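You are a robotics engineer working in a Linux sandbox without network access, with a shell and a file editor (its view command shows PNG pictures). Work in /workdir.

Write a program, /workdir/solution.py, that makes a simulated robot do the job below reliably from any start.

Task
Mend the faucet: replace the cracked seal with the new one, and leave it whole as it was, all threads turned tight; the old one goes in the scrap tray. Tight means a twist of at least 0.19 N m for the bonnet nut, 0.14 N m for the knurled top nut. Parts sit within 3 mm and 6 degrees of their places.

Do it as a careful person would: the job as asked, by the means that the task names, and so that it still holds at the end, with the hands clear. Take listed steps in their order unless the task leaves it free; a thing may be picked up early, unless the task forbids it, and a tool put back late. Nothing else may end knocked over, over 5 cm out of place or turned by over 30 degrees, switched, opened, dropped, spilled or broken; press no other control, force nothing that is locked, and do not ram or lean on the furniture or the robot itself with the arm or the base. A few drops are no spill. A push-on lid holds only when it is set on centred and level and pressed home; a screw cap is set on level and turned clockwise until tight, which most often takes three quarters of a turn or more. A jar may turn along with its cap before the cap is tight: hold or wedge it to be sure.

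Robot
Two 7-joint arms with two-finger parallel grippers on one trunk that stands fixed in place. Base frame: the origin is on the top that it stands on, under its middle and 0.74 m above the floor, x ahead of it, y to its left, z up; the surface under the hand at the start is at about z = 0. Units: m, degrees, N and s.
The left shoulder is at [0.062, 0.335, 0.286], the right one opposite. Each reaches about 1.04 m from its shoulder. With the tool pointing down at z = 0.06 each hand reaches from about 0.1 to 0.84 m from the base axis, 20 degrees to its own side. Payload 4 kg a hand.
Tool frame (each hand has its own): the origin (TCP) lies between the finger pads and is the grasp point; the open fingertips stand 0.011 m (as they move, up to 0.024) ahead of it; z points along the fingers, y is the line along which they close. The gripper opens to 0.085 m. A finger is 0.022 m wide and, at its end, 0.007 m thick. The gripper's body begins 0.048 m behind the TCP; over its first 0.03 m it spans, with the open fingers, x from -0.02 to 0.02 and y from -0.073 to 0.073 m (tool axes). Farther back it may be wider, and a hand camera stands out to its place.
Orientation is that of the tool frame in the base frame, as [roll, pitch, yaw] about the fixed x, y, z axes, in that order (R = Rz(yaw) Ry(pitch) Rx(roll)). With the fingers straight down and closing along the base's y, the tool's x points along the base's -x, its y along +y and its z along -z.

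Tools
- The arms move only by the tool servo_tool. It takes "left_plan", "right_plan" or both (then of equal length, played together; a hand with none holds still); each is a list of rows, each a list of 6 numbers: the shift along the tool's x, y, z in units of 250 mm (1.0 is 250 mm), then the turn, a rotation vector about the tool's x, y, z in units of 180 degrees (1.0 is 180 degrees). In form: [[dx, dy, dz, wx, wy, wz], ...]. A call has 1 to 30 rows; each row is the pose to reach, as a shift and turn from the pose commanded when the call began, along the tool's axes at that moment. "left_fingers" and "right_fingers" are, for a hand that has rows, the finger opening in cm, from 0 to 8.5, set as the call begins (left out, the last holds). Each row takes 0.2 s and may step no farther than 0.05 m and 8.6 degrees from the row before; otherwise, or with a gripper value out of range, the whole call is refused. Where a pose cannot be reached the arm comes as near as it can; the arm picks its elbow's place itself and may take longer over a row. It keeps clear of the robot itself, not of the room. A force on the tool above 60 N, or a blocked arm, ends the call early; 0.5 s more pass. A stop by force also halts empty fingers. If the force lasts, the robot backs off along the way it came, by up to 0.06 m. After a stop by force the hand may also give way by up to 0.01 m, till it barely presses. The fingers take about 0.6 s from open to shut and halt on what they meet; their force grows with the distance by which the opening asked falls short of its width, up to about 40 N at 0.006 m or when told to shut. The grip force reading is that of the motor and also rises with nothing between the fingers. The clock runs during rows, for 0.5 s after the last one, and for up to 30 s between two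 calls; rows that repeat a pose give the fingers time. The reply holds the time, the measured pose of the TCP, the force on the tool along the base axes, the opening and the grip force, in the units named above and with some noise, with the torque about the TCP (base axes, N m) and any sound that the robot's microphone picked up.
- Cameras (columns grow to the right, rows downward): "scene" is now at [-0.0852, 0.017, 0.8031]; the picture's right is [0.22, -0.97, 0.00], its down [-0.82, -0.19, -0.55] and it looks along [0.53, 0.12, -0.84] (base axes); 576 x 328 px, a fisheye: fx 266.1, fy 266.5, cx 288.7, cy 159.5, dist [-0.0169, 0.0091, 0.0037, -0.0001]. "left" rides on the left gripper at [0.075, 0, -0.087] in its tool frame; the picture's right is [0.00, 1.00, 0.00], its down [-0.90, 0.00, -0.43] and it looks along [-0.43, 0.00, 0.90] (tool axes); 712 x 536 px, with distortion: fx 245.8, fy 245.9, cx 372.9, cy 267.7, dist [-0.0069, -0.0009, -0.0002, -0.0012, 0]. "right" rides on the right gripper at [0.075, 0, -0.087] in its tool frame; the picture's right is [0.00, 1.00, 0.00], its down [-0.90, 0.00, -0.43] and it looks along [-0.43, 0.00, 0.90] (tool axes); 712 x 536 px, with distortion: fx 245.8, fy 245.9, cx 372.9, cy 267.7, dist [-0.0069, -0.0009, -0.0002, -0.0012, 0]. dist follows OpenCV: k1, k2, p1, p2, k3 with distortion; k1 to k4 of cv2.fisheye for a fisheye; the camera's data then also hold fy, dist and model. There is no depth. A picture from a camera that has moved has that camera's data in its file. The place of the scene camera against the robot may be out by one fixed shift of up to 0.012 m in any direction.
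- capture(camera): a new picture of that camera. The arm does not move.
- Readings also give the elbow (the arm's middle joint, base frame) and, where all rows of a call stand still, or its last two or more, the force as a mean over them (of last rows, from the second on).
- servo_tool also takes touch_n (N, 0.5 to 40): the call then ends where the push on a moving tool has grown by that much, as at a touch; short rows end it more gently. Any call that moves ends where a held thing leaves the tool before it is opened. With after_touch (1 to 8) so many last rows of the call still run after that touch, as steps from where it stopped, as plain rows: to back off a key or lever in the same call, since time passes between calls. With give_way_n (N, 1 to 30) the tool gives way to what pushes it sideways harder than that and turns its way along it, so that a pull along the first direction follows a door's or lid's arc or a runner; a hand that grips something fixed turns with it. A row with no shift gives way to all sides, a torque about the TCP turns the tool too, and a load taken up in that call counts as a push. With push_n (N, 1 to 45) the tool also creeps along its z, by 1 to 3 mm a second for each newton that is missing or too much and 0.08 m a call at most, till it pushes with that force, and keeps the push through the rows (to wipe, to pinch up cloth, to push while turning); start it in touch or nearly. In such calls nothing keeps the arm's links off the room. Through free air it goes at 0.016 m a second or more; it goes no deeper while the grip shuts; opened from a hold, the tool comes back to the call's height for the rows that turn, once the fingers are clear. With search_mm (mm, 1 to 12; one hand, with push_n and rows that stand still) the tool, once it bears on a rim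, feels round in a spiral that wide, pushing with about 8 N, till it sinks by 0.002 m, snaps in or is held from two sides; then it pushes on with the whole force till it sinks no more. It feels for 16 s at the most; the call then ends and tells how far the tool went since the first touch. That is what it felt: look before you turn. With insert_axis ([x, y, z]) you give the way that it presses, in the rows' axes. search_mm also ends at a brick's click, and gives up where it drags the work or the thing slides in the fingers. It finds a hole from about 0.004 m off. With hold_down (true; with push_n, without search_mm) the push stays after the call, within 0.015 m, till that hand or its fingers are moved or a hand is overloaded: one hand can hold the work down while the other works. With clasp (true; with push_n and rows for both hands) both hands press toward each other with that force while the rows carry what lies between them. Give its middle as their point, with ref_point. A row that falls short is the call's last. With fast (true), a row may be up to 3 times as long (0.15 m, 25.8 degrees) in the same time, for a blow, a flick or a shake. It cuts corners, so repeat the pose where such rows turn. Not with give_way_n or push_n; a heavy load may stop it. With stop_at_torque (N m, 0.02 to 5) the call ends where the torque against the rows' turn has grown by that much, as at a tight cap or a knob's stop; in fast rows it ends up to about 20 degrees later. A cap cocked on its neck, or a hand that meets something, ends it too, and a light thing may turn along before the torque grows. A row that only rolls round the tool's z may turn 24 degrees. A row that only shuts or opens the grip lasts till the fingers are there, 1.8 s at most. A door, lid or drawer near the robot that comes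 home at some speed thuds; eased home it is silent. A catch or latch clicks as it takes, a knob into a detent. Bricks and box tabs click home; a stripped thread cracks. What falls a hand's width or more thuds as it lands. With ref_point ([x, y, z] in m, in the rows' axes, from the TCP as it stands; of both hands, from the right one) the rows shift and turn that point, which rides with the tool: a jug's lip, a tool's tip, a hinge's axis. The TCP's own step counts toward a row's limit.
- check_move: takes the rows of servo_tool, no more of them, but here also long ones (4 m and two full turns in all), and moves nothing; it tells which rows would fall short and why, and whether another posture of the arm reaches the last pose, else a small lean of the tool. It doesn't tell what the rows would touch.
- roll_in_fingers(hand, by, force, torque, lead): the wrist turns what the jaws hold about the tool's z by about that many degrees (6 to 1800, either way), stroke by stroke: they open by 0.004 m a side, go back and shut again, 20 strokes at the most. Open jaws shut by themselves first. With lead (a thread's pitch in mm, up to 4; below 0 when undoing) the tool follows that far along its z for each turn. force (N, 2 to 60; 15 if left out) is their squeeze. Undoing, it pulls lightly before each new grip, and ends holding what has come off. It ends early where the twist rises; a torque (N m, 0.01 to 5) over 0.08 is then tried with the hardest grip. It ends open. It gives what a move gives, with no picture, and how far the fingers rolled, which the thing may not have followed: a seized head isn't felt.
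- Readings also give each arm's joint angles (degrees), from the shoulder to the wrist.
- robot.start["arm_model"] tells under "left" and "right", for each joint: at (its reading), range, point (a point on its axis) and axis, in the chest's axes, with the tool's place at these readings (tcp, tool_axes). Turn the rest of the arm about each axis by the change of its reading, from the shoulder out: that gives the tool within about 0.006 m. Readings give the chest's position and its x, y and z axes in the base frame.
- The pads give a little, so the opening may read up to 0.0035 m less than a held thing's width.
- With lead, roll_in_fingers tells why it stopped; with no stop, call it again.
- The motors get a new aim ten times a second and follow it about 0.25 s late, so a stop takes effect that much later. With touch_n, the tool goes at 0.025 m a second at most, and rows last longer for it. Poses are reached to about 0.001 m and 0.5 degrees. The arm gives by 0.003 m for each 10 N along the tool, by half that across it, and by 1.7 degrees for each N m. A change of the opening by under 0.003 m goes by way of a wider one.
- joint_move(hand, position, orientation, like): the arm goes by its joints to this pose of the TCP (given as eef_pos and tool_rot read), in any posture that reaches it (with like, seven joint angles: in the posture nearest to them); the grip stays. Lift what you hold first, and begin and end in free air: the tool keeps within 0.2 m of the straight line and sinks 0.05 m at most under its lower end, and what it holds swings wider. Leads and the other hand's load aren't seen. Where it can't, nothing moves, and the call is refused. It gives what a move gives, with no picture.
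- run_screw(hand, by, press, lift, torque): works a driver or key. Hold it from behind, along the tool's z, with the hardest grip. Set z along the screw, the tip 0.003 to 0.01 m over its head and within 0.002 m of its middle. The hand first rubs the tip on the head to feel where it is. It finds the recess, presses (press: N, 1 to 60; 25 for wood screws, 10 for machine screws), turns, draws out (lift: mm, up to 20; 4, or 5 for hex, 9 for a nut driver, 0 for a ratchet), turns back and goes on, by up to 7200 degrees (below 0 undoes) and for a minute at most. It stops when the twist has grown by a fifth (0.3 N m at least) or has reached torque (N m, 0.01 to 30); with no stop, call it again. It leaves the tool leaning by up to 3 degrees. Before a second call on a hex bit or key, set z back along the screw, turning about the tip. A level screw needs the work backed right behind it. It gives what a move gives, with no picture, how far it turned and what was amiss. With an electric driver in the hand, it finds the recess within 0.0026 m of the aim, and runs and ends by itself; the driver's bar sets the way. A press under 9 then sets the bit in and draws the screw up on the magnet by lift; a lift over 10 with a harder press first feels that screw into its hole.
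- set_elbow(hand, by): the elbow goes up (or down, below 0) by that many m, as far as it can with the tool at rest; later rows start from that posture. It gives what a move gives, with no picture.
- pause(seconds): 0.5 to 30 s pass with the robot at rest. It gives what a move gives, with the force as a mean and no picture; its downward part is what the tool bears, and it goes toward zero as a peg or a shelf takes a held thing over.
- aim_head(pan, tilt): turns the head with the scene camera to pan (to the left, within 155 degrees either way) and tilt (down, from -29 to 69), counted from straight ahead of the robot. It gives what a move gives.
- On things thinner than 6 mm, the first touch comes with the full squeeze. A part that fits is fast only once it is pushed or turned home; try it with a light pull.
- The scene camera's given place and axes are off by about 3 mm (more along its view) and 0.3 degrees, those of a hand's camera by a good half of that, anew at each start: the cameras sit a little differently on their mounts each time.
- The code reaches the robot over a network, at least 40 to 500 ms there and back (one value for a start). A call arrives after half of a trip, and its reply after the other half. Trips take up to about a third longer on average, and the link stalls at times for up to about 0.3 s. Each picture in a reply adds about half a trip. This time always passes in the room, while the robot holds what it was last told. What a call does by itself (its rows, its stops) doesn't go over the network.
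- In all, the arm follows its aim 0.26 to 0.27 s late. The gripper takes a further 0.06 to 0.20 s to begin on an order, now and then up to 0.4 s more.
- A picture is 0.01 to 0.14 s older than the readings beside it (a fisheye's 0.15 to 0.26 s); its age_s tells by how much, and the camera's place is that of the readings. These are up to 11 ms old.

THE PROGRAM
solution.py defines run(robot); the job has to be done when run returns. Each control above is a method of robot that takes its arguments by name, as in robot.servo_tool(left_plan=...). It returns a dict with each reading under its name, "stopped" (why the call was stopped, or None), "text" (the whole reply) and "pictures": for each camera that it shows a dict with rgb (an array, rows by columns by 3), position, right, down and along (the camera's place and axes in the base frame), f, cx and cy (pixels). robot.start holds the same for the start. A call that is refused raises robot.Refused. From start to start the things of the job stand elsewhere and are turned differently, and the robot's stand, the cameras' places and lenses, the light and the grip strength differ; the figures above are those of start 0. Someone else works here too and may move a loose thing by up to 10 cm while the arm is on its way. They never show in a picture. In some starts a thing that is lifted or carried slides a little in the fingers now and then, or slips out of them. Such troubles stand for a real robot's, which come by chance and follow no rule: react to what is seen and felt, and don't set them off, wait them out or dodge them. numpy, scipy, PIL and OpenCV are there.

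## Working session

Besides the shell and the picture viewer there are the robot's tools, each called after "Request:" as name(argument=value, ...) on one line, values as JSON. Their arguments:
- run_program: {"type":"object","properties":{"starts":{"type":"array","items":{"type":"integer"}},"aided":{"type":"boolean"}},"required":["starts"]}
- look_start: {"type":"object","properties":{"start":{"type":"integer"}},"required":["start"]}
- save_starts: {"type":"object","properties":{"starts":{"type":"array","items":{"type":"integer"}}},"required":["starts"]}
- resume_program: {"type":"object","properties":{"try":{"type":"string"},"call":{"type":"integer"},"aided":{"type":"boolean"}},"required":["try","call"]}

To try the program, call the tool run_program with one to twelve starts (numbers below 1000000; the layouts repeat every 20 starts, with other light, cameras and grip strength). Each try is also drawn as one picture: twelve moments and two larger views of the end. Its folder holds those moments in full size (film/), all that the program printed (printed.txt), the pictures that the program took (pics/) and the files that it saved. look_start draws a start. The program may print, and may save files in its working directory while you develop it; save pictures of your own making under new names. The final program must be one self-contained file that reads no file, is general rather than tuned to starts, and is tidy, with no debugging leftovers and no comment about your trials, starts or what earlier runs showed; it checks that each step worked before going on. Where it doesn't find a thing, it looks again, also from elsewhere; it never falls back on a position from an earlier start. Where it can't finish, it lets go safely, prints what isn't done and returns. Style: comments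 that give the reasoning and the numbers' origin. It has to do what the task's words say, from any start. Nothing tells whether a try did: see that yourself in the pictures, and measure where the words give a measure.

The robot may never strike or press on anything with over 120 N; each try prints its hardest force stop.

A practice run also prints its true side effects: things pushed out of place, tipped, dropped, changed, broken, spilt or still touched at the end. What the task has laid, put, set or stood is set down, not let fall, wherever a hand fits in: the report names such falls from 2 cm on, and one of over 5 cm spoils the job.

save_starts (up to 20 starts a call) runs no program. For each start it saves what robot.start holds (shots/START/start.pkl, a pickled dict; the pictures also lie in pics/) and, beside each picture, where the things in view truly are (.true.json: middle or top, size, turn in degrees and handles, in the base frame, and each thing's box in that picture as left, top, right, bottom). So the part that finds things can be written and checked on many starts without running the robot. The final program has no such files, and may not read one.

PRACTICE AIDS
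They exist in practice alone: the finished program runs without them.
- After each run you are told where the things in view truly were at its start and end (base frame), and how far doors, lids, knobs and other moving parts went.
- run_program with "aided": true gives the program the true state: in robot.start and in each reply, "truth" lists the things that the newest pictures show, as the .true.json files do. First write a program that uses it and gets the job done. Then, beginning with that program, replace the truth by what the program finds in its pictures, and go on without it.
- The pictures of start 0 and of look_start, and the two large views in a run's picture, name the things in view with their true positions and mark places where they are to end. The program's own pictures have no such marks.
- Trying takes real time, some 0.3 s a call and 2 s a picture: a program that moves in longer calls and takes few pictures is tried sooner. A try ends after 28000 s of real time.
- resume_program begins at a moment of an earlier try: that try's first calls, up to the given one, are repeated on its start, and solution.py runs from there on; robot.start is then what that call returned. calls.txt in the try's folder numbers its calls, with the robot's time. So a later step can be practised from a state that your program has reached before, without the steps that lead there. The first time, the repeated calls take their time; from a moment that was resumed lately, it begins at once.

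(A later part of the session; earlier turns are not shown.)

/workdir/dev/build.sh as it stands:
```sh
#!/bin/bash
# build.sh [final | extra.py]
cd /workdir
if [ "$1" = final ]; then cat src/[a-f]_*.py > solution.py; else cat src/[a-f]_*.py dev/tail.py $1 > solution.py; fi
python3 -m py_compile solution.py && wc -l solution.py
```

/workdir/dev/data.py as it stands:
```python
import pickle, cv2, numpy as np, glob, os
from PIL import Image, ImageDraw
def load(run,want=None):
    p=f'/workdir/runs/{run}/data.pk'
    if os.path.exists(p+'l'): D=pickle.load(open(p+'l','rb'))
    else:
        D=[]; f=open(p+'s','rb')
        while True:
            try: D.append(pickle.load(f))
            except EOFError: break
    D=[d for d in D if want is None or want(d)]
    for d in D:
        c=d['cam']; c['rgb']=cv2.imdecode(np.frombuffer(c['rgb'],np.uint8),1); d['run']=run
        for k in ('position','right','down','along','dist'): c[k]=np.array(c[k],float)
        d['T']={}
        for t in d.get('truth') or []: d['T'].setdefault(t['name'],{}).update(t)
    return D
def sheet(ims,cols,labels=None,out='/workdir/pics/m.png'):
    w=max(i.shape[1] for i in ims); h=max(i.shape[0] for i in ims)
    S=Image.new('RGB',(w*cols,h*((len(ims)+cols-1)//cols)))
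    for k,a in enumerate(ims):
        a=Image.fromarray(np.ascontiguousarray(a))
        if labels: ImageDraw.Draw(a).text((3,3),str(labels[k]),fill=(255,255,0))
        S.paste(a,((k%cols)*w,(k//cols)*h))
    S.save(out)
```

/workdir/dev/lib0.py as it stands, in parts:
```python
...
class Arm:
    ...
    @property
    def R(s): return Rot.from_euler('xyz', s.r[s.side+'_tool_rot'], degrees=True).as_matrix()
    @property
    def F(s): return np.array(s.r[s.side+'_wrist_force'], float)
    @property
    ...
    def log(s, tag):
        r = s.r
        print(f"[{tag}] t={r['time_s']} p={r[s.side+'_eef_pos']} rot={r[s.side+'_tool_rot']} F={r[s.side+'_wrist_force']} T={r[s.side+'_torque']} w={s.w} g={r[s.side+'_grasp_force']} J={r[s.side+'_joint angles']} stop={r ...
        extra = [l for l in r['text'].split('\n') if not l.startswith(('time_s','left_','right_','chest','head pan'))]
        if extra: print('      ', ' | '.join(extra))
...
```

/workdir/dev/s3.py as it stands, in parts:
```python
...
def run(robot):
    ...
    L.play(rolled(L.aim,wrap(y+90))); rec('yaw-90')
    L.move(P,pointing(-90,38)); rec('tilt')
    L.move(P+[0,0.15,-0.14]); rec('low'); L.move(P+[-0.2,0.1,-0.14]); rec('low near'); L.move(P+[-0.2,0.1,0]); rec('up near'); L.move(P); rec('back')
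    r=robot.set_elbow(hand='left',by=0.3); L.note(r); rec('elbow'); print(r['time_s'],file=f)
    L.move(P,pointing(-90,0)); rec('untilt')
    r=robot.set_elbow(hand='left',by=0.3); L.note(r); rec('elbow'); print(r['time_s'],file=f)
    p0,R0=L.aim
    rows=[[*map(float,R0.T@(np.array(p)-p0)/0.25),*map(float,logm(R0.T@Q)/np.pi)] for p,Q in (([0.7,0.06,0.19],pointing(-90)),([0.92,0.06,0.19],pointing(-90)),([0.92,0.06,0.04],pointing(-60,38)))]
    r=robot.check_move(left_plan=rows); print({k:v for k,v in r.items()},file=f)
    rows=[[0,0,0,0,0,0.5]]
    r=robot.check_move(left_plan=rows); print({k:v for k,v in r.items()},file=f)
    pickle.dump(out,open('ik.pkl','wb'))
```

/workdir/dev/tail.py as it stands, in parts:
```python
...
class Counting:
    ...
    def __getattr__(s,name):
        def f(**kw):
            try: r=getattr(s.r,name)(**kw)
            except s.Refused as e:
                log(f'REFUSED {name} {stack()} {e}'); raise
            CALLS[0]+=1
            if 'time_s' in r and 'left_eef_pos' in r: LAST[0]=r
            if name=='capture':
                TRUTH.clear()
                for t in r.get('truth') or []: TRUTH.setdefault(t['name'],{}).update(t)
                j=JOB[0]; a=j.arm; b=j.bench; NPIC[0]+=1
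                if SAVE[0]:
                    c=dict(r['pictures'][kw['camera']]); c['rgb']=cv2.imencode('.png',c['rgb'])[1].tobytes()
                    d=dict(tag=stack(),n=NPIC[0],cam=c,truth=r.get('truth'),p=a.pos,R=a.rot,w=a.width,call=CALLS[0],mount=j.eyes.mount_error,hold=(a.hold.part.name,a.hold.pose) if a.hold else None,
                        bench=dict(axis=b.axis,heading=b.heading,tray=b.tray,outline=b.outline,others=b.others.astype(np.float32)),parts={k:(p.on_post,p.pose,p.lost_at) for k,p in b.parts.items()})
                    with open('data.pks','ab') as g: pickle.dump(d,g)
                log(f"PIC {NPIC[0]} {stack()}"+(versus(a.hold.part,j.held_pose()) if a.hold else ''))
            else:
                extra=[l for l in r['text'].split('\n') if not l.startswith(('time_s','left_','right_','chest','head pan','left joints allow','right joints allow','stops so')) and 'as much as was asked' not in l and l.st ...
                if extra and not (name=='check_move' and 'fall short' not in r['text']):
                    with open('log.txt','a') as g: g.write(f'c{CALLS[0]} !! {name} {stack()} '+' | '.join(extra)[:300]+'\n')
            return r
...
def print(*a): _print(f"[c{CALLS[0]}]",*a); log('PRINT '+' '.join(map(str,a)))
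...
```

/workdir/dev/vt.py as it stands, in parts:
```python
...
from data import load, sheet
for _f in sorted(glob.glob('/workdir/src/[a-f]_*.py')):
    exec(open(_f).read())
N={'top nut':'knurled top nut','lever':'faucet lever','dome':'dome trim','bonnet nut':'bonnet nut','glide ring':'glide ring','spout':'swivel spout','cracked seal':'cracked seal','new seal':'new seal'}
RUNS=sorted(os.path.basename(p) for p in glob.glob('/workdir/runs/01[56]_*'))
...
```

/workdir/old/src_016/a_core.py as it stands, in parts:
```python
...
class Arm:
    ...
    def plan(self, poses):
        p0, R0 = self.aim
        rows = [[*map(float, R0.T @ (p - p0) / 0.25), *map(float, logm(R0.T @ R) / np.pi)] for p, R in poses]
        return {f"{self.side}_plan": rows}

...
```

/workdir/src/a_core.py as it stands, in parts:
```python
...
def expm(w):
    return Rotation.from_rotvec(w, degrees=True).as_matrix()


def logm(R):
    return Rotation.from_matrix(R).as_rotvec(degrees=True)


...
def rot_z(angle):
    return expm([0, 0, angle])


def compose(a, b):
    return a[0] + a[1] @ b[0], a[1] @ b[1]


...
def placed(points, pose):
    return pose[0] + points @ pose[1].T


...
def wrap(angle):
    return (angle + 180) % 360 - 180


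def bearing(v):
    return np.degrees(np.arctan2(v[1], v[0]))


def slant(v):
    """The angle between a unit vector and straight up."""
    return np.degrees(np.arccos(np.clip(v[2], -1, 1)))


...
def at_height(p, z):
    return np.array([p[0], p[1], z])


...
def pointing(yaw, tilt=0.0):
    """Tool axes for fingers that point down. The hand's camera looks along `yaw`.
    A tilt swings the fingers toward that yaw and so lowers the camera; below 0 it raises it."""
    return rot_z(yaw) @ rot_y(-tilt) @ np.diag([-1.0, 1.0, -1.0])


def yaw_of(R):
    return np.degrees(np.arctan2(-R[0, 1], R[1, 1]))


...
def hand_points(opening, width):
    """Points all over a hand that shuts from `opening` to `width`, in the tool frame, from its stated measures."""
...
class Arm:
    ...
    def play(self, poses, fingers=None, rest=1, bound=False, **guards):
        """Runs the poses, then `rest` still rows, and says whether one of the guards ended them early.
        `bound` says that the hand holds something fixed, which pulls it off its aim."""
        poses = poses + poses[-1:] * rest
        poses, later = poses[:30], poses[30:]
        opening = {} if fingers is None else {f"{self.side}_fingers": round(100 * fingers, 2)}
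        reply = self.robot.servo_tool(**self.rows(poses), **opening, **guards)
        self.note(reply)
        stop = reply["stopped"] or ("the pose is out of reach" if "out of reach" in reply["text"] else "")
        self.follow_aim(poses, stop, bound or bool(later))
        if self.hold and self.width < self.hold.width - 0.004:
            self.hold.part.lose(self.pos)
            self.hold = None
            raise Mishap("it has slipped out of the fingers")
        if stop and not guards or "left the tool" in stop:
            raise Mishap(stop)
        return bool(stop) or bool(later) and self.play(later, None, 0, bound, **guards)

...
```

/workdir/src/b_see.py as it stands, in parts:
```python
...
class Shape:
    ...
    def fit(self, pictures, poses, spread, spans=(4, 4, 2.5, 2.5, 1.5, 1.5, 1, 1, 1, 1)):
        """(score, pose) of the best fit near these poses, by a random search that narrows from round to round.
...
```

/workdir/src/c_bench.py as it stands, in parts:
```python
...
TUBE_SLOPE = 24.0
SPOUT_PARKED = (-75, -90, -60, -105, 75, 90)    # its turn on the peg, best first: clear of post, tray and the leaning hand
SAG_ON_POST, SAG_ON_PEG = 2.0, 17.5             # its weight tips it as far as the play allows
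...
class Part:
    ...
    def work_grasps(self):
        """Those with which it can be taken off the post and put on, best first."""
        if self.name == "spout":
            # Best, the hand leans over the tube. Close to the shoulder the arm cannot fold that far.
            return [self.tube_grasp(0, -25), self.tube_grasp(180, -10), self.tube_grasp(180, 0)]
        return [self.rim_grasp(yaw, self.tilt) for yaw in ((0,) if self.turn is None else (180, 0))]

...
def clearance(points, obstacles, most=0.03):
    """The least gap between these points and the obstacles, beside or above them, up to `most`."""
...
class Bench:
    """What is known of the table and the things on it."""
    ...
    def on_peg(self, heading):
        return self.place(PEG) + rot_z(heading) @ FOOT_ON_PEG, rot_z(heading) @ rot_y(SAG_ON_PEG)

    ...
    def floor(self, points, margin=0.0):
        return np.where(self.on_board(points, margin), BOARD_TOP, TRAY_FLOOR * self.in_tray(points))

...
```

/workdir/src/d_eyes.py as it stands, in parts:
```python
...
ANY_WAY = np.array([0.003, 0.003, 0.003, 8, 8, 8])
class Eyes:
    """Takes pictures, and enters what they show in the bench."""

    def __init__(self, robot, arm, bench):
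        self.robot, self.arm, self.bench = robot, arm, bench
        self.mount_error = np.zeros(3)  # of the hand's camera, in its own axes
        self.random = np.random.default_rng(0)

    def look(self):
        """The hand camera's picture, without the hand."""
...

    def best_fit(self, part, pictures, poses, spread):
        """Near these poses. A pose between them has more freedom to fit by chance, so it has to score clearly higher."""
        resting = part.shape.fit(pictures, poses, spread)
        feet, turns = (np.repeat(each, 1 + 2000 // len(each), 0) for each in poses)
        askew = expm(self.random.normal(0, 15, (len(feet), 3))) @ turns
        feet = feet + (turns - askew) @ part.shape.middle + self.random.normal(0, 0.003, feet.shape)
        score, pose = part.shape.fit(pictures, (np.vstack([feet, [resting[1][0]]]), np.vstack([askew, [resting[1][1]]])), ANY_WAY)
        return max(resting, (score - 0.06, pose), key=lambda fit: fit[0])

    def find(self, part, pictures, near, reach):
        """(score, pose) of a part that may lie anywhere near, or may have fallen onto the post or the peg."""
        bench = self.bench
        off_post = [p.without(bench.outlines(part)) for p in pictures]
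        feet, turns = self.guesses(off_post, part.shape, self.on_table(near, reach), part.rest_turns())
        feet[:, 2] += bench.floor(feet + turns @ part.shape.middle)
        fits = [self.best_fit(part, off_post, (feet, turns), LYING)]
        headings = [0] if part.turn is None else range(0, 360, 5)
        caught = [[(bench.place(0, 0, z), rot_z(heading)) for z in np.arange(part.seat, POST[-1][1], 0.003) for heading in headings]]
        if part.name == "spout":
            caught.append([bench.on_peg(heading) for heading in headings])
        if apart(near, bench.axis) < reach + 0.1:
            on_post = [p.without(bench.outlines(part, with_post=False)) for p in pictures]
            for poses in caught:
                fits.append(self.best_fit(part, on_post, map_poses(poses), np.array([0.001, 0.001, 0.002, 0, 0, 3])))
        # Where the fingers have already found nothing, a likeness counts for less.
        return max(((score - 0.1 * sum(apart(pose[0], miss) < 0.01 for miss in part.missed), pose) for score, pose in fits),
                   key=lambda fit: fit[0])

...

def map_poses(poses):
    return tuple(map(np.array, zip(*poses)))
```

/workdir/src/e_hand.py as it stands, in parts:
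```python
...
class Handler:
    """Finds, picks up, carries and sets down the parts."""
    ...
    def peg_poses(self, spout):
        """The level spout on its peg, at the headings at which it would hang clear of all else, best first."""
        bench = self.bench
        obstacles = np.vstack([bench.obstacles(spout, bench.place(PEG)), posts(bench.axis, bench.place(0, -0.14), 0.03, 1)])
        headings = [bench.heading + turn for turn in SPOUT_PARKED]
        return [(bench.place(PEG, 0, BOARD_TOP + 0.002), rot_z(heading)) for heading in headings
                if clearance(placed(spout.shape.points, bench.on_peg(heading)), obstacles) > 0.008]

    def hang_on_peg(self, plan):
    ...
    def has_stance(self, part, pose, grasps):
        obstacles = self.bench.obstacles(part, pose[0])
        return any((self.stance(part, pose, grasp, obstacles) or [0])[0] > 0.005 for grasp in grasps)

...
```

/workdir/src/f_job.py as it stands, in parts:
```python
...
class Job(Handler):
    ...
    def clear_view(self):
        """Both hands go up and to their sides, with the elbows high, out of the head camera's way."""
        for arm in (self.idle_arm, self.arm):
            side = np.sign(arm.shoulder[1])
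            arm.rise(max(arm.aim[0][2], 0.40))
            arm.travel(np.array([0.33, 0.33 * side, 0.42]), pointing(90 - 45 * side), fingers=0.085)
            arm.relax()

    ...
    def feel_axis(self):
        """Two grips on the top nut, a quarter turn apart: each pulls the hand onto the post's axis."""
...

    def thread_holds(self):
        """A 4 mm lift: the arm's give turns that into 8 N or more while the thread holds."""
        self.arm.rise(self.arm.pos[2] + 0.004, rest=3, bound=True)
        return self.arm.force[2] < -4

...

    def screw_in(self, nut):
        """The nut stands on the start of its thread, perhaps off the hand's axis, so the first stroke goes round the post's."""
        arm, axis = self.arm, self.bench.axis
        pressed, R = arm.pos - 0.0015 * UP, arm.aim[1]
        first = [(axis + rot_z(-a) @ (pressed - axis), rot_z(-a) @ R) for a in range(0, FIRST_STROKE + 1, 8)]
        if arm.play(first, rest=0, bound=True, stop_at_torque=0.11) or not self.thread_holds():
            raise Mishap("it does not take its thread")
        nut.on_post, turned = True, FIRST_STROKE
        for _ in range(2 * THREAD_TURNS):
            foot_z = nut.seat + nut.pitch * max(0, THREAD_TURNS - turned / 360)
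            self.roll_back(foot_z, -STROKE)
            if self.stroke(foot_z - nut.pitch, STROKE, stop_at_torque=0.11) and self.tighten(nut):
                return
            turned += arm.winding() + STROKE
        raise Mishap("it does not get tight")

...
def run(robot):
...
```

```bash
cd /workdir; python3 - <<'EOF'
p='/workdir/src/d_eyes.py'; s=open(p).read()
s=s[:s.index("\n\ndef map_poses")]
a=s.index("    def best_fit("); b=s.index("    def find(self")
s=s[:a]+'''    def best_fit(self, part, pictures, poses, spread):
        """The best of these ways to rest, unless a leaning pose near them, which has more
        freedom to fit by chance, scores clearly higher."""
        score, pose = part.shape.fit(pictures, poses, spread)
        feet, turns = (np.repeat(each, 1 + 2000 // len(each), 0) for each in poses)
        leaning = expm(self.random.normal(0, 15, (len(feet), 3))) @ turns
        feet = feet + (turns - leaning) @ part.shape.middle + self.random.normal(0, 0.003, feet.shape)
        leaning_score, leaning = part.shape.fit(pictures, (np.vstack([feet, [pose[0]]]), np.vstack([leaning, [pose[1]]])), ANY_WAY)
        if leaning_score > score + 0.06 and leaning[1][2] @ pose[1][2] < np.cos(np.radians(6)):
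            return leaning_score - 0.06, leaning
        return score, pose

'''+s[b:]
s=s.replace("map_poses(poses)","tuple(map(np.array, zip(*poses)))")
open(p,'w').write(s)
EOF
cat > dev/fake.py <<'EOF'
import sys,os,json,glob,pickle,time,builtins
os.environ['OMP_NUM_THREADS']='1'
exec(compile(''.join(open(f).read() for f in sorted(glob.glob('/workdir/src/[a-f]_*.py'))),'sol','exec'))
os.makedirs('/tmp/fk',exist_ok=True); os.chdir('/tmp/fk')
def frames():
    fn=sys._getframe(1); F={}
    while fn: F.setdefault(fn.f_code.co_name,fn.f_locals); fn=fn.f_back
    return F
class Fake:
    class Refused(Exception): pass
    def __init__(s,n):
        s.n=n; s.start=pickle.load(open(f'/workdir/shots/{n}/start.pkl','rb')); s.r={k:v for k,v in s.start.items() if k!='pictures'}
        s.pose={h:(np.array(s.r[h+'_eef_pos']),pointing(0)) for h in ('left','right')}; s.sh={'left':np.array([0.062,0.335,0.286]),'right':np.array([0.062,-0.335,0.286])}
        s.t=0; s.checks=0; s.short=[]; s.calls=0
    def reply(s,stop=None): return {**s.r,'stopped':stop,'text':'','time_s':round(s.t,1)}
    def servo_tool(s,**k):
        h='left' if 'left_plan' in k else 'right'; rows=np.array(k[h+'_plan']); p0,R0=s.pose[h]; assert 1<=len(rows)<=30
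        ps=[(p0+R0@r[:3]*0.25,R0@expm(r[3:]*180)) for r in rows]; prev=(p0,R0); stop=None; F=frames(); names=list(F)[2:7]; s.calls+=1
        for p,R in ps:
            w=logm(prev[1].T@R); d=np.linalg.norm(p-prev[0])
            assert d<=0.05 and (np.linalg.norm(w)<=8.6 or (np.hypot(w[0],w[1])<1e-3 and d<1e-5 and abs(w[2])<=24)),(d,w,names)
            s.t+=max(0.2,d/0.025 if 'touch_n' in k else 0); prev=(p,R)
            q=s.r[h+'_joint angles']=list(s.r[h+'_joint angles']); sg=np.sign(s.sh[h][1]); q[6]+=wrap(sg*(180-yaw_of(R)+bearing(p-s.sh[h]))-q[6]); sp=np.linalg.norm(p-0.31*R[:,2]-s.sh[h])
            if abs(q[6])>185 or not 0.25<sp<0.725: s.short.append((h,names[1:5],0,round(q[6]),round(sp,3)))
            if 'stop_at_torque' in k and F['screw_in'].get('turned',0)>2000: stop='torque'; break
        s.t+=0.7; s.pose[h]=prev
        s.r[h+'_eef_pos']=prev[0].tolist(); s.r[h+'_tool_rot']=Rotation.from_matrix(prev[1]).as_euler('xyz',degrees=True).tolist()
        f=k.get(h+'_fingers')
        if f: s.r[h+'_width']=f/100
        if f==0: s.r[h+'_width']=job.arm.hold.width if job.arm.hold else sys._getframe(3).f_locals['plan'].grasp.width
        s.r[h+'_wrist_force']=[0,0,-9 if 'thread_holds' in F and 'screw_in' in F else 0]; s.r[h+'_torque']=[0,0,0.4]
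        return s.reply(stop)
    def aim_head(s,**k): return s.reply()
    def set_elbow(s,**k): return s.reply()
    def check_move(s,**k):
        assert len(k['left_plan'])<=30; s.checks+=1; return {'text':'ok'}
def survey(s):
    b=s.bench; run=[f for f in sorted(glob.glob('/tmp/sv_*.pk')) if int(f.split('start')[1][:-3])%20==s.arm.robot.n][0]
    b.axis,b.heading,b.tray,b.outline,b.others,seal,_=pickle.load(open(run,'rb')); b.parts['new seal'].pose=(at_height(seal[0],0),np.eye(3))
    s.clear_view(); s.feel_axis()
Job.survey=survey
Eyes.confirm=lambda s,part:(np.zeros(3),np.eye(3)); Eyes.slide=lambda *a:0; Eyes.is_bare=lambda *a:True; Eyes.look=lambda s:None; Eyes.find_tray=lambda *a:True
_sd=Handler.set_down
def sd(s,plan):
    print(s.arm.hold.part.name[:5],(1000*rot_z(-s.bench.heading)@(plan.pose[0]-s.bench.axis)).round().astype(int)[:2].tolist(),round(slant(-plan.hand[1][:,2])),end='; '); _sd(s,plan)
Handler.set_down=sd
_g=Handler.grip
def g(s,part,*a):
    _g(s,part,*a); h=s.arm.hold; back=np.linalg.norm(h.pose[0]-h.kind.pose[0])
    if back>0.0012 or h.kind is not part.work_grasps[0]: print(f'<{part.name[:5]} back {1000*back:.1f} g{(part.work_grasps+part.other_grasps).index(h.kind)}>',end=' ')
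Handler.grip=g
_i=Job.__init__
def init(s,r):
    global job; _i(s,r); job=s
Job.__init__=init
if __name__=='__main__':
  for n in map(int,sys.argv[1:]):
    t0=time.time(); f=Fake(n); print(n,end=': '); run(f)
    seen=[]; [seen.append(x) for x in f.short if x[:3] not in [y[:3] for y in seen]]
    print('  -> sim',round(f.t),'cpu',round(time.time()-t0),'calls',f.calls,'checks',f.checks,seen[:4])
EOF
cat > dev/fk.sh <<'EOF'
cd /workdir/dev; (python3 fake.py 0 1 2 3 4 5 6 7 8 9 > /tmp/f1.txt 2>&1 & python3 fake.py 10 11 12 13 14 15 16 17 18 19 > /tmp/f2.txt 2>&1; wait); cat /tmp/f1.txt /tmp/f2.txt | sed 's/The faucet has.*/OK/; s/np.float64//g' | cut -c1-400
EOF
python3 dev/fake.py 0 2 2>&1 | cut -c1-600
```

```text
0: top n [60, 90] 0; lever [0, 90] 0; dome [105, -105] 0; bonne [135, 75] 0; glide [90, 150] 38; crack [-271, 1] 38; <spout back 7.2 g0> The faucet has its new seal and is whole again; the cracked seal lies in the tray.
  -> sim 638 cpu 6 calls 286 checks 48 []
2: top n [-150, -90] 0; <lever back 0.0 g1> lever [-135, -150] 0; dome [-60, -210] 0; bonne [-195, -195] 0; glide [15, -240] 38; <spout back 0.0 g1> crack [-271, 1] 38; <spout back 4.3 g1> <lever back 0.0 g1> The faucet has its new seal and is whole again; the cracked seal lies in the tray.
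  -> sim 628 cpu 8 calls 285 checks 47 []
```

```bash
cd /workdir; python3 - <<'EOF'
p='/workdir/src/c_bench.py'; s=open(p).read()
s=s.replace("SPOUT_PARKED = (-75, -90, -60, -105, 75, 90)    #","SPOUT_PARKED = (-82, -75, -95, -60, 82, 95, 60) #")
open(p,'w').write(s)
p='/workdir/src/e_hand.py'; s=open(p).read()
s=s.replace('''        """The level spout on its peg, at the headings at which it would hang clear of all else, best first."""''','''        """The level spout on its peg, at the headings at which it would hang clear of all else and within reach."""''')
s=s.replace('''                if clearance(placed(spout.shape.points, bench.on_peg(heading)), obstacles) > 0.008]''','''                if clearance(placed(spout.shape.points, bench.on_peg(heading)), obstacles) > 0.008
                and self.has_stance(spout, bench.on_peg(heading), spout.work_grasps)]''')
open(p,'w').write(s)
EOF
bash dev/fk.sh
```

```text
0: top n [60, 90] 0; lever [0, 90] 0; dome [105, -105] 0; bonne [135, 75] 0; glide [90, 150] 38; crack [-271, 1] 38; <spout back 7.2 g0> OK
  -> sim 639 cpu 8 calls 287 checks 48 []
1: top n [90, -90] 0; lever [150, -60] 0; dome [90, -165] 0; bonne [210, 30] 0; glide [225, -60] 38; crack [-270, 3] 38; <spout back 7.2 g0> OK
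  -> sim 651 cpu 7 calls 287 checks 46 []
2: top n [-150, -90] 0; <lever back 0.0 g1> lever [-60, -195] 0; dome [-180, -150] 0; bonne [0, -240] 0; glide [-180, 105] 38; <spout back 0.0 g1> crack [-271, 1] 38; <spout back 3.3 g1> <lever back 0.0 g1> OK
  -> sim 634 cpu 11 calls 285 checks 47 []
3: top n [90, -90] 0; lever [150, -60] 0; dome [90, -165] 0; bonne [135, 75] 0; glide [225, 0] 38; crack [165, -195] 38; <crack back 0.0 g4> crack [-271, 2] 45; <spout back 7.2 g0> OK
  -> sim 665 cpu 9 calls 300 checks 45 []
4: top n [90, -90] 0; lever [150, -90] 0; dome [90, -165] 0; bonne [225, -60] 0; glide [-45, -225] 38; crack [-271, 1] 38; <spout back 7.2 g0> OK
  -> sim 646 cpu 7 calls 287 checks 46 []
5: top n [90, -90] 0; lever [0, 90] 0; dome [135, 75] 0; bonne [90, -165] 0; glide [210, 30] 38; crack [-271, 2] 38; <spout back 7.2 g0> OK
  -> sim 643 cpu 9 calls 287 checks 48 []
6: top n [60, 90] 0; lever [90, -90] 0; dome [135, 75] 0; bonne [105, 150] 0; glide [90, -165] 38; crack [-272, 1] 38; <spout back 7.2 g0> OK
  -> sim 640 cpu 7 calls 287 checks 46 []
7: top n [90, -90] 0; lever [150, -60] 0; dome [90, -165] 0; bonne [135, 75] 0; glide [225, -31] 38; crack [-271, 2] 38; <spout back 7.2 g0> OK
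  -> sim 639 cpu 7 calls 286 checks 45 []
8: top n [90, -90] 0; lever [150, -60] 0; dome [135, 75] 0; bonne [104, -165] 0; glide [210, 29] 38; crack [-271, 1] 38; <spout back 7.2 g0> OK
  -> sim 650 cpu 6 calls 286 checks 48 []
9: top n [60, 90] 0; lever [0, 90] 0; dome [135, 75] 0; bonne [-75, 105] 0; glide [-165, -105] 38; crack [-272, 1] 38; <spout back 7.2 g0> OK
  -> sim 634 cpu 7 calls 286 checks 48 []
10: top n [90, -135] 0; lever [-15, 90] 0; dome [210, 30] 0; bonne [75, -210] 0; glide [-60, -210] 38; crack [-270, 3] 38; <spout back 7.2 g0> OK
  -> sim 641 cpu 7 calls 287 checks 48 []
11: top n [60, 90] 0; lever [0, 90] 0; dome [-75, 105] 0; bonne [-165, -105] 0; glide [105, -105] 38; crack [-271, 2] 38; <spout back 7.2 g0> OK
  -> sim 644 cpu 8 calls 286 checks 48 []
12: top n [60, 90] 0; lever [90, -90] 0; dome [135, 75] 0; bonne [90, -165] 0; glide [165, -105] 38; crack [-271, 0] 38; <spout back 7.2 g0> OK
  -> sim 640 cpu 7 calls 286 checks 48 []
13: top n [90, -90] 0; lever [150, -60] 0; dome [90, -165] 0; bonne [225, -60] 0; glide [180, 60] 38; crack [165, -195] 38; <crack back 0.0 g4> crack [-271, 1] 45; <spout back 7.2 g0> OK
  -> sim 673 cpu 9 calls 300 checks 45 []
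14: top n [60, 90] 0; lever [0, 90] 0; dome [105, -105] 0; bonne [135, 74] 0; glide [91, 150] 38; crack [-272, 1] 38; <spout back 7.2 g0> OK
  -> sim 632 cpu 9 calls 287 checks 48 []
15: top n [120, 75] 0; lever [180, 45] 0; dome [75, -195] 0; bonne [210, -30] 0; glide [255, 45] 38; crack [255, -105] 38; <crack back 0.0 g4> crack [-272, 2] 45; <spout back 7.2 g0> OK
  -> sim 669 cpu 8 calls 301 checks 45 []
16: top n [90, -90] 0; lever [90, -150] 0; dome [135, 75] 0; bonne [225, 0] 0; glide [45, -225] 38; crack [285, -61] 38; <crack back 0.0 g4> crack [-271, 3] 45; <spout back 7.2 g0> OK
  -> sim 664 cpu 8 calls 300 checks 45 []
17: top n [-150, -90] 0; lever [-60, -195] 0; dome [210, 30] 0; bonne [135, 75] 0; glide [-180, -150] 38; crack [-271, 2] 38; <spout back 7.2 g0> OK
  -> sim 640 cpu 8 calls 287 checks 48 []
18: top n [90, -90] 0; lever [150, -60] 0; dome [90, -165] 0; bonne [45, 105] 0; glide [135, 75] 38; crack [-272, 1] 38; <spout back 7.2 g0> OK
  -> sim 644 cpu 7 calls 286 checks 46 []
19: top n [90, -90] 0; lever [150, -91] 0; dome [89, -165] 0; bonne [-46, -225] 0; glide [44, -240] 38; crack [-271, 1] 38; <spout back 7.2 g0> OK
  -> sim 642 cpu 7 calls 287 checks 48 []
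```

```bash
cd /workdir; cat > /tmp/w4.py <<'EOF'
exec(open('/workdir/dev/vt.py').read())
b=Bench(); b.axis,b.heading,b.tray,b.outline,b.others,seal,_=pickle.load(open('/tmp/sv_015_start20.pk','rb'))
sp=b.parts['spout']; g=sp.work_grasps[0]
for hd in(-75,-82,-90):
    hand=compose(b.on_peg(b.heading+hd),g.pose); P=placed(hand_points(g.opening,g.width),hand); need=b.floor(P,0.002)+0.0015-P[:,2]
    k=np.argsort(-need)[:3]; print(hd,(1000*need[k]).round(1),(1000*(P[k]-b.axis)@rot_z(b.heading)).round(1).tolist())
EOF
python3 /tmp/w4.py
```

```text
-75 [7.2 7.2 2.2] [[-78.2, -43.9, 0.3], [-71.4, -42.1, 0.3], [-79.6, -38.7, 5.3]]
-82 [7.2 2.2 2.2] [[-76.9, -46.5, 0.3], [-84.5, -42.1, 5.3], [-77.6, -41.1, 5.3]]
-90 [2.2 2.2 2.2] [[-90.7, -45.3, 5.3], [-83.7, -45.3, 5.3], [-129.4, -45.3, 5.3]]
```

```bash
cd /workdir; sed -i 's/SPOUT_PARKED = (-82, -75, -95, -60, 82, 95, 60) #/SPOUT_PARKED = (-85, -75, -95, -60, 85, 95, 60) #/' src/c_bench.py; python3 dev/fake.py 3 15 16 1 2>&1 | grep -o "<spout[^>]*>"; dev/build.sh
```

```text
<spout back 7.2 g0>
<spout back 7.2 g0>
<spout back 2.2 g0>
<spout back 2.2 g0>
1543 solution.py
```

Request:
run_program(starts=[43,22,26,28,30,35,34,20], aided=true)

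```text
start 43: the program ran to its end; ended at 414 s after 168 calls; force stops 0; side effects: none; picture: runs/017_start43/film.png
truly, at the start (base frame, m): new seal middle [0.624, -0.03, 0.005], turned 77.0 degrees; swivel spout middle [0.581, 0.06, 0.055], turned -180.0 degrees; glide ring middle [0.649, 0.06, 0.059], turned -180.0 degrees; dome trim middle [0.65, 0.06, 0.094], turned -180.0 degrees; faucet lever middle [0.65, 0.03, 0.111], turned -180.0 degrees; bonnet nut middle [0.65, 0.06, 0.079], turned -180.0 degrees; knurled top nut middle [0.65, 0.06, 0.129], turned -180.0 degrees; cracked seal middle [0.65, 0.06, 0.014], turned -180.0 degrees; scrap tray top [0.92, 0.06, 0.004], turned -180.0 degrees; faucet leaflet middle [0.598, -0.21, 0.133], turned -177.0 degrees
truly, at the end (base frame, m): new seal middle [0.624, -0.03, 0.005], turned 77.0 degrees; swivel spout middle [0.581, 0.06, 0.053], turned -180.0 degrees; glide ring middle [0.426, 0.06, 0.006], turned 166.0 degrees; dome trim middle [0.56, 0.225, 0.009], turned -179.0 degrees; faucet lever middle [0.485, 0.148, 0.008], turned 30.0 degrees; bonnet nut middle [0.515, -0.011, 0.014], turned 43.0 degrees; knurled top nut middle [0.56, 0.151, 0.009], turned 2.0 degrees; cracked seal middle [0.65, 0.06, 0.014], turned -180.0 degrees; scrap tray top [0.92, 0.06, 0.004], turned -180.0 degrees; faucet leaflet middle [0.598, -0.21, 0.133], turned -177.0 degrees
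[c108] take off the bonnet nut: the hand has no room at it
[c168] Stopped, as the hand has no way to bring the spout to its place. Not done: take off the spout; put the cracked seal in the tray; put on the new seal; put on the spout; put on the glide ring; put on the bonnet nut; put on the dome; put on the lever; put on the top nut; take the hand away.

start 22: the program ran to its end; ended at 1034 s after 509 calls; force stops 0; side effects: none; picture: runs/017_start22/film.png
truly, at the start (base frame, m): new seal middle [0.335, 0.164, 0.005], turned -7.0 degrees; swivel spout middle [0.16, 0.119, 0.055], turned 90.0 degrees; dome trim middle [0.16, 0.05, 0.094], turned 90.0 degrees; faucet lever middle [0.13, 0.05, 0.111], turned 90.0 degrees; knurled top nut middle [0.16, 0.05, 0.129], turned 90.0 degrees; scrap tray top [0.16, -0.22, 0.004], turned 90.0 degrees; scrap tray middle [0.16, -0.22, 0.013], turned 90.0 degrees
truly, at the end (base frame, m): new seal middle [0.16, 0.051, 0.014], turned -8.0 degrees; swivel spout middle [0.161, 0.118, 0.055], turned 89.0 degrees; glide ring middle [0.16, 0.05, 0.059], turned 58.0 degrees; dome trim middle [0.16, 0.05, 0.094], turned 89.0 degrees; faucet lever middle [0.329, -0.001, 0.008], turned 84.0 degrees; bonnet nut middle [0.16, 0.05, 0.079], turned -25.0 degrees; knurled top nut middle [0.249, -0.116, 0.009], turned 93.0 degrees; cracked seal middle [0.158, -0.221, 0.009], turned 105.0 degrees; scrap tray top [0.16, -0.22, 0.004], turned 90.0 degrees; scrap tray middle [0.16, -0.22, 0.013], turned 90.0 degrees
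[c237] put on the spout: it is not where it was
[c336] put on the spout: it is not where it was
[c360] put on the spout: it has slid in the fingers
[c486] put on the lever: it has slipped out of the fingers
[c509] Stopped, as there is no free spot for the lever. Not done: put on the lever; put on the top nut; take the hand away.

start 26: the program ran to its end; ended at 1404 s after 762 calls; force stops 0; side effects: none; picture: runs/017_start26/film.png
truly, at the start (base frame, m): new seal middle [0.411, 0.207, 0.005], turned 175.0 degrees; swivel spout middle [0.531, 0.11, 0.055], turned -180.0 degrees; glide ring middle [0.599, 0.11, 0.059], turned -180.0 degrees; dome trim middle [0.6, 0.11, 0.094], turned 180.0 degrees; faucet lever middle [0.6, 0.08, 0.111], turned 180.0 degrees; bonnet nut middle [0.6, 0.11, 0.079], turned -180.0 degrees; knurled top nut middle [0.6, 0.11, 0.129], turned -180.0 degrees; cracked seal middle [0.6, 0.11, 0.014], turned 180.0 degrees; scrap tray top [0.87, 0.11, 0.004], turned -180.0 degrees
truly, at the end (base frame, m): new seal middle [0.6, 0.109, 0.014], turned -170.0 degrees; swivel spout middle [0.532, 0.11, 0.055], turned 180.0 degrees; glide ring middle [0.601, 0.11, 0.059], turned -170.0 degrees; dome trim middle [0.6, 0.109, 0.094], turned 180.0 degrees; faucet lever middle [0.601, 0.08, 0.11], turned -178.0 degrees; bonnet nut middle [0.6, 0.11, 0.079], turned -87.0 degrees; knurled top nut middle [0.54, 0.02, 0.009], turned 50.0 degrees; cracked seal middle [0.873, 0.109, 0.009], turned -135.0 degrees; scrap tray top [0.871, 0.111, 0.004], turned -180.0 degrees; faucet leaflet middle [0.727, -0.283, 0.133], turned -176.0 degrees; scrap tray middle [0.871, 0.111, 0.013], turned -180.0 degrees
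[c113] take off the bonnet nut: the hand has no room at it
[c384] put on the bonnet nut: it does not get tight
[c495] put on the top nut: the hand has no room at the post
[c518] put on the top nut: the hand has no room at the post
[c541] put on the top nut: the hand has no room at the post
[c564] put on the top nut: the hand has no room at the post
[c587] put on the top nut: the hand has no room at the post
[c610] put on the top nut: the hand has no room at the post
[c633] put on the top nut: the hand has no room at the post
[c656] put on the top nut: the hand has no room at the post
[c679] put on the top nut: the hand has no room at the post
[c702] put on the top nut: the hand has no room at the post
[c725] put on the top nut: the hand has no room at the post
[c748] put on the top nut: the hand has no room at the post
[c762] Stopped, as it went wrong 12 times. Not done: put on the top nut; take the hand away.

start 28: the program ran to its end; ended at 1282 s after 633 calls; force stops 0; side effects: none; picture: runs/017_start28/film.png
truly, at the start (base frame, m): new seal middle [0.51, -0.039, 0.005], turned 64.0 degrees; swivel spout middle [0.481, 0.06, 0.055], turned -180.0 degrees; glide ring middle [0.549, 0.06, 0.059], turned -180.0 degrees; dome trim middle [0.55, 0.06, 0.094], turned -180.0 degrees; faucet lever middle [0.55, 0.03, 0.111], turned -180.0 degrees; bonnet nut middle [0.55, 0.06, 0.079], turned -180.0 degrees; knurled top nut middle [0.55, 0.06, 0.129], turned -180.0 degrees; cracked seal middle [0.55, 0.06, 0.014], turned -180.0 degrees; scrap tray top [0.82, 0.06, 0.004], turned -180.0 degrees; faucet leaflet middle [0.546, -0.291, 0.133], turned 163.0 degrees
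truly, at the end (base frame, m): new seal middle [0.549, 0.06, 0.014], turned 79.0 degrees; swivel spout middle [0.482, 0.061, 0.055], turned 179.0 degrees; glide ring middle [0.55, 0.06, 0.059], turned -121.0 degrees; dome trim middle [0.55, 0.061, 0.094], turned 174.0 degrees; faucet lever middle [0.548, 0.03, 0.111], turned 176.0 degrees; bonnet nut middle [0.55, 0.06, 0.079], turned 59.0 degrees; knurled top nut middle [0.55, 0.06, 0.129], turned 79.0 degrees; cracked seal middle [0.819, 0.059, 0.009], turned -150.0 degrees; scrap tray top [0.82, 0.06, 0.004], turned -180.0 degrees; scrap tray middle [0.82, 0.06, 0.013], turned -180.0 degrees; faucet leaflet middle [0.546, -0.291, 0.133], turned 163.0 degrees
[c110] take off the bonnet nut: the hand has no room at it
[c243] put on the new seal: the fingers do not get round it
[c311] put on the spout: it does not slide down to its seat
[c443] put on the lever: the hand has no room at the post
[c574] put on the top nut: it does not get tight
[c633] The faucet has its new seal and is whole again; the cracked seal lies in the tray.

start 30: the program ran to its end; ended at 265 s after 106 calls; force stops 0; side effects: none; picture: runs/017_start30/film.png
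truly, at the start (base frame, m): new seal middle [0.354, 0.123, 0.005], turned 105.0 degrees; swivel spout middle [0.431, 0.06, 0.055], turned -180.0 degrees; glide ring middle [0.499, 0.06, 0.059], turned -180.0 degrees; dome trim middle [0.5, 0.06, 0.094], turned 180.0 degrees; faucet lever middle [0.5, 0.03, 0.111], turned 180.0 degrees; bonnet nut middle [0.5, 0.06, 0.079], turned -180.0 degrees; knurled top nut middle [0.5, 0.06, 0.129], turned -180.0 degrees; cracked seal middle [0.5, 0.06, 0.014], turned 180.0 degrees; scrap tray top [0.77, 0.06, 0.004], turned -180.0 degrees; faucet leaflet middle [0.578, -0.213, 0.133], turned 171.0 degrees
truly, at the end (base frame, m): new seal middle [0.354, 0.123, 0.005], turned 105.0 degrees; swivel spout middle [0.431, 0.06, 0.055], turned -180.0 degrees; glide ring middle [0.499, 0.06, 0.059], turned -180.0 degrees; dome trim middle [0.5, 0.06, 0.094], turned 180.0 degrees; faucet lever middle [0.454, 0.262, 0.01], turned 94.0 degrees; bonnet nut middle [0.5, 0.06, 0.079], turned -180.0 degrees; knurled top nut middle [0.41, 0.195, 0.009], turned 75.0 degrees; cracked seal middle [0.5, 0.06, 0.014], turned 180.0 degrees; scrap tray top [0.77, 0.06, 0.004], turned -180.0 degrees; faucet leaflet middle [0.578, -0.213, 0.133], turned 171.0 degrees; scrap tray middle [0.77, 0.06, 0.013], turned -180.0 degrees
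[c81] take off the lever: it has slipped out of the fingers
[c106] Stopped, as there is no free spot for the lever. Not done: take off the lever; take off the dome; take off the bonnet nut; take off the glide ring; take off the spout; put the cracked seal in the tray; put on the new seal; put on the spout; put on the glide ring; put on the bonnet nut; put on the dome; put on the lever; put on the top nut; take the hand away.

start 35: the program ran to its end; ended at 504 s after 190 calls; force stops 0; side effects: none; picture: runs/017_start35/film.png
truly, at the start (base frame, m): new seal middle [0.505, 0.179, 0.005], turned 93.0 degrees; swivel spout middle [0.581, 0.06, 0.055], turned -180.0 degrees; glide ring middle [0.649, 0.06, 0.059], turned -180.0 degrees; dome trim middle [0.65, 0.06, 0.094], turned 180.0 degrees; faucet lever middle [0.65, 0.03, 0.111], turned 180.0 degrees; bonnet nut middle [0.65, 0.06, 0.079], turned -180.0 degrees; knurled top nut middle [0.65, 0.06, 0.129], turned -180.0 degrees; cracked seal middle [0.65, 0.06, 0.014], turned 180.0 degrees; scrap tray top [0.92, 0.06, 0.004], turned -180.0 degrees; faucet leaflet middle [0.621, -0.302, 0.133], turned -170.0 degrees
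truly, at the end (base frame, m): new seal middle [0.505, 0.179, 0.005], turned 93.0 degrees; swivel spout middle [0.581, 0.06, 0.053], turned -180.0 degrees; glide ring middle [0.394, 0.013, 0.006], turned 150.0 degrees; dome trim middle [0.575, 0.255, 0.009], turned 180.0 degrees; faucet lever middle [0.463, -0.016, 0.008], turned 165.0 degrees; bonnet nut middle [0.442, 0.091, 0.014], turned 50.0 degrees; knurled top nut middle [0.53, -0.015, 0.009], turned -13.0 degrees; cracked seal middle [0.65, 0.06, 0.014], turned -180.0 degrees; faucet leaflet middle [0.621, -0.302, 0.133], turned -170.0 degrees
[c108] take off the bonnet nut: the hand has no room at it
[c133] take off the bonnet nut: it is caught
[c190] Stopped, as the hand has no way to bring the spout to its place. Not done: take off the spout; put the cracked seal in the tray; put on the new seal; put on the spout; put on the glide ring; put on the bonnet nut; put on the dome; put on the lever; put on the top nut; take the hand away.

start 34: the program ran to its end; ended at 1471 s after 775 calls; force stops 0; side effects: none; picture: runs/017_start34/film.png
truly, at the start (base frame, m): new seal middle [0.571, 0.309, 0.005], turned -97.0 degrees; swivel spout middle [0.481, 0.11, 0.055], turned -180.0 degrees; glide ring middle [0.549, 0.11, 0.059], turned -180.0 degrees; dome trim middle [0.55, 0.11, 0.094], turned 180.0 degrees; faucet lever middle [0.55, 0.08, 0.111], turned 180.0 degrees; bonnet nut middle [0.55, 0.11, 0.079], turned -180.0 degrees; knurled top nut middle [0.55, 0.11, 0.129], turned -180.0 degrees; cracked seal middle [0.55, 0.11, 0.014], turned 180.0 degrees; scrap tray top [0.82, 0.11, 0.004], turned -180.0 degrees; faucet leaflet middle [0.552, -0.257, 0.133],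 turned -165.0 degrees
truly, at the end (base frame, m): new seal middle [0.55, 0.11, 0.014], turned -93.0 degrees; swivel spout middle [0.482, 0.112, 0.055], turned 178.0 degrees; glide ring middle [0.55, 0.109, 0.059], turned 141.0 degrees; dome trim middle [0.55, 0.11, 0.094], turned 179.0 degrees; faucet lever middle [0.551, 0.08, 0.11], turned -178.0 degrees; bonnet nut middle [0.55, 0.11, 0.079], turned -99.0 degrees; knurled top nut middle [0.492, 0.02, 0.009], turned 169.0 degrees; cracked seal middle [0.822, 0.11, 0.009], turned -150.0 degrees; scrap tray top [0.82, 0.11, 0.004], turned 180.0 degrees; faucet leaflet middle [0.552, -0.257, 0.133], turned -165.0 degrees; scrap tray middle [0.82, 0.11, 0.013], turned 180.0 degrees
[c113] take off the bonnet nut: the hand has no room at it
[c222] put on the new seal: the fingers do not get round it
[c393] put on the bonnet nut: it does not get tight
[c508] put on the top nut: the hand has no room at the post
[c531] put on the top nut: the hand has no room at the post
[c554] put on the top nut: the hand has no room at the post
[c577] put on the top nut: the hand has no room at the post
[c600] put on the top nut: the hand has no room at the post
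[c623] put on the top nut: the hand has no room at the post
[c646] put on the top nut: the hand has no room at the post
[c669] put on the top nut: the hand has no room at the post
[c692] put on the top nut: the hand has no room at the post
[c715] put on the top nut: the hand has no room at the post
[c738] put on the top nut: the hand has no room at the post
[c761] put on the top nut: the hand has no room at the post
[c775] Stopped, as it went wrong 12 times. Not done: put on the top nut; take the hand away.

start 20: the program ran to its end; ended at 1244 s after 706 calls; force stops 0; side effects: none; picture: runs/017_start20/film.png
truly, at the start (base frame, m): new seal middle [0.381, 0.265, 0.005], turned 137.0 degrees; swivel spout middle [0.431, 0.06, 0.055], turned -180.0 degrees; glide ring middle [0.499, 0.06, 0.059], turned -180.0 degrees; dome trim middle [0.5, 0.06, 0.094], turned -180.0 degrees; faucet lever middle [0.5, 0.03, 0.111], turned -180.0 degrees; bonnet nut middle [0.5, 0.06, 0.079], turned -180.0 degrees; knurled top nut middle [0.5, 0.06, 0.129], turned -180.0 degrees; cracked seal middle [0.5, 0.06, 0.014], turned -180.0 degrees; scrap tray top [0.77, 0.06, 0.004], turned -180.0 degrees; faucet leaflet middle [0.591, -0.294, 0.133], turned -161.0 degrees
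truly, at the end (base frame, m): new seal middle [0.5, 0.06, 0.014], turned 134.0 degrees; swivel spout middle [0.432, 0.061, 0.055], turned 179.0 degrees; glide ring middle [0.5, 0.06, 0.059], turned 178.0 degrees; dome trim middle [0.5, 0.061, 0.094], turned 180.0 degrees; faucet lever middle [0.501, 0.03, 0.11], turned -178.0 degrees; bonnet nut middle [0.5, 0.06, 0.079], turned 65.0 degrees; knurled top nut middle [0.44, -0.029, 0.009], turned -104.0 degrees; cracked seal middle [0.771, 0.059, 0.009], turned 128.0 degrees; scrap tray top [0.77, 0.06, 0.004], turned -180.0 degrees; faucet leaflet middle [0.591, -0.294, 0.133], turned -161.0 degrees; scrap tray middle [0.77, 0.06, 0.013], turned -180.0 degrees
[c113] take off the bonnet nut: the hand has no room at it
[c289] put on the glide ring: the fingers do not get round it
[c311] put on the glide ring: the hand has no room at the post
[c439] put on the top nut: the hand has no room at the post
[c462] put on the top nut: the hand has no room at the post
[c485] put on the top nut: the hand has no room at the post
[c508] put on the top nut: the hand has no room at the post
[c531] put on the top nut: the hand has no room at the post
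[c554] put on the top nut: the hand has no room at the post
[c577] put on the top nut: the hand has no room at the post
[c600] put on the top nut: the hand has no room at the post
[c623] put on the top nut: the hand has no room at the post
[c646] put on the top nut: the hand has no room at the post
[c669] put on the top nut: the hand has no room at the post
[c692] put on the top nut: the hand has no room at the post
[c706] Stopped, as it went wrong 12 times. Not done: put on the top nut; take the hand away.
```

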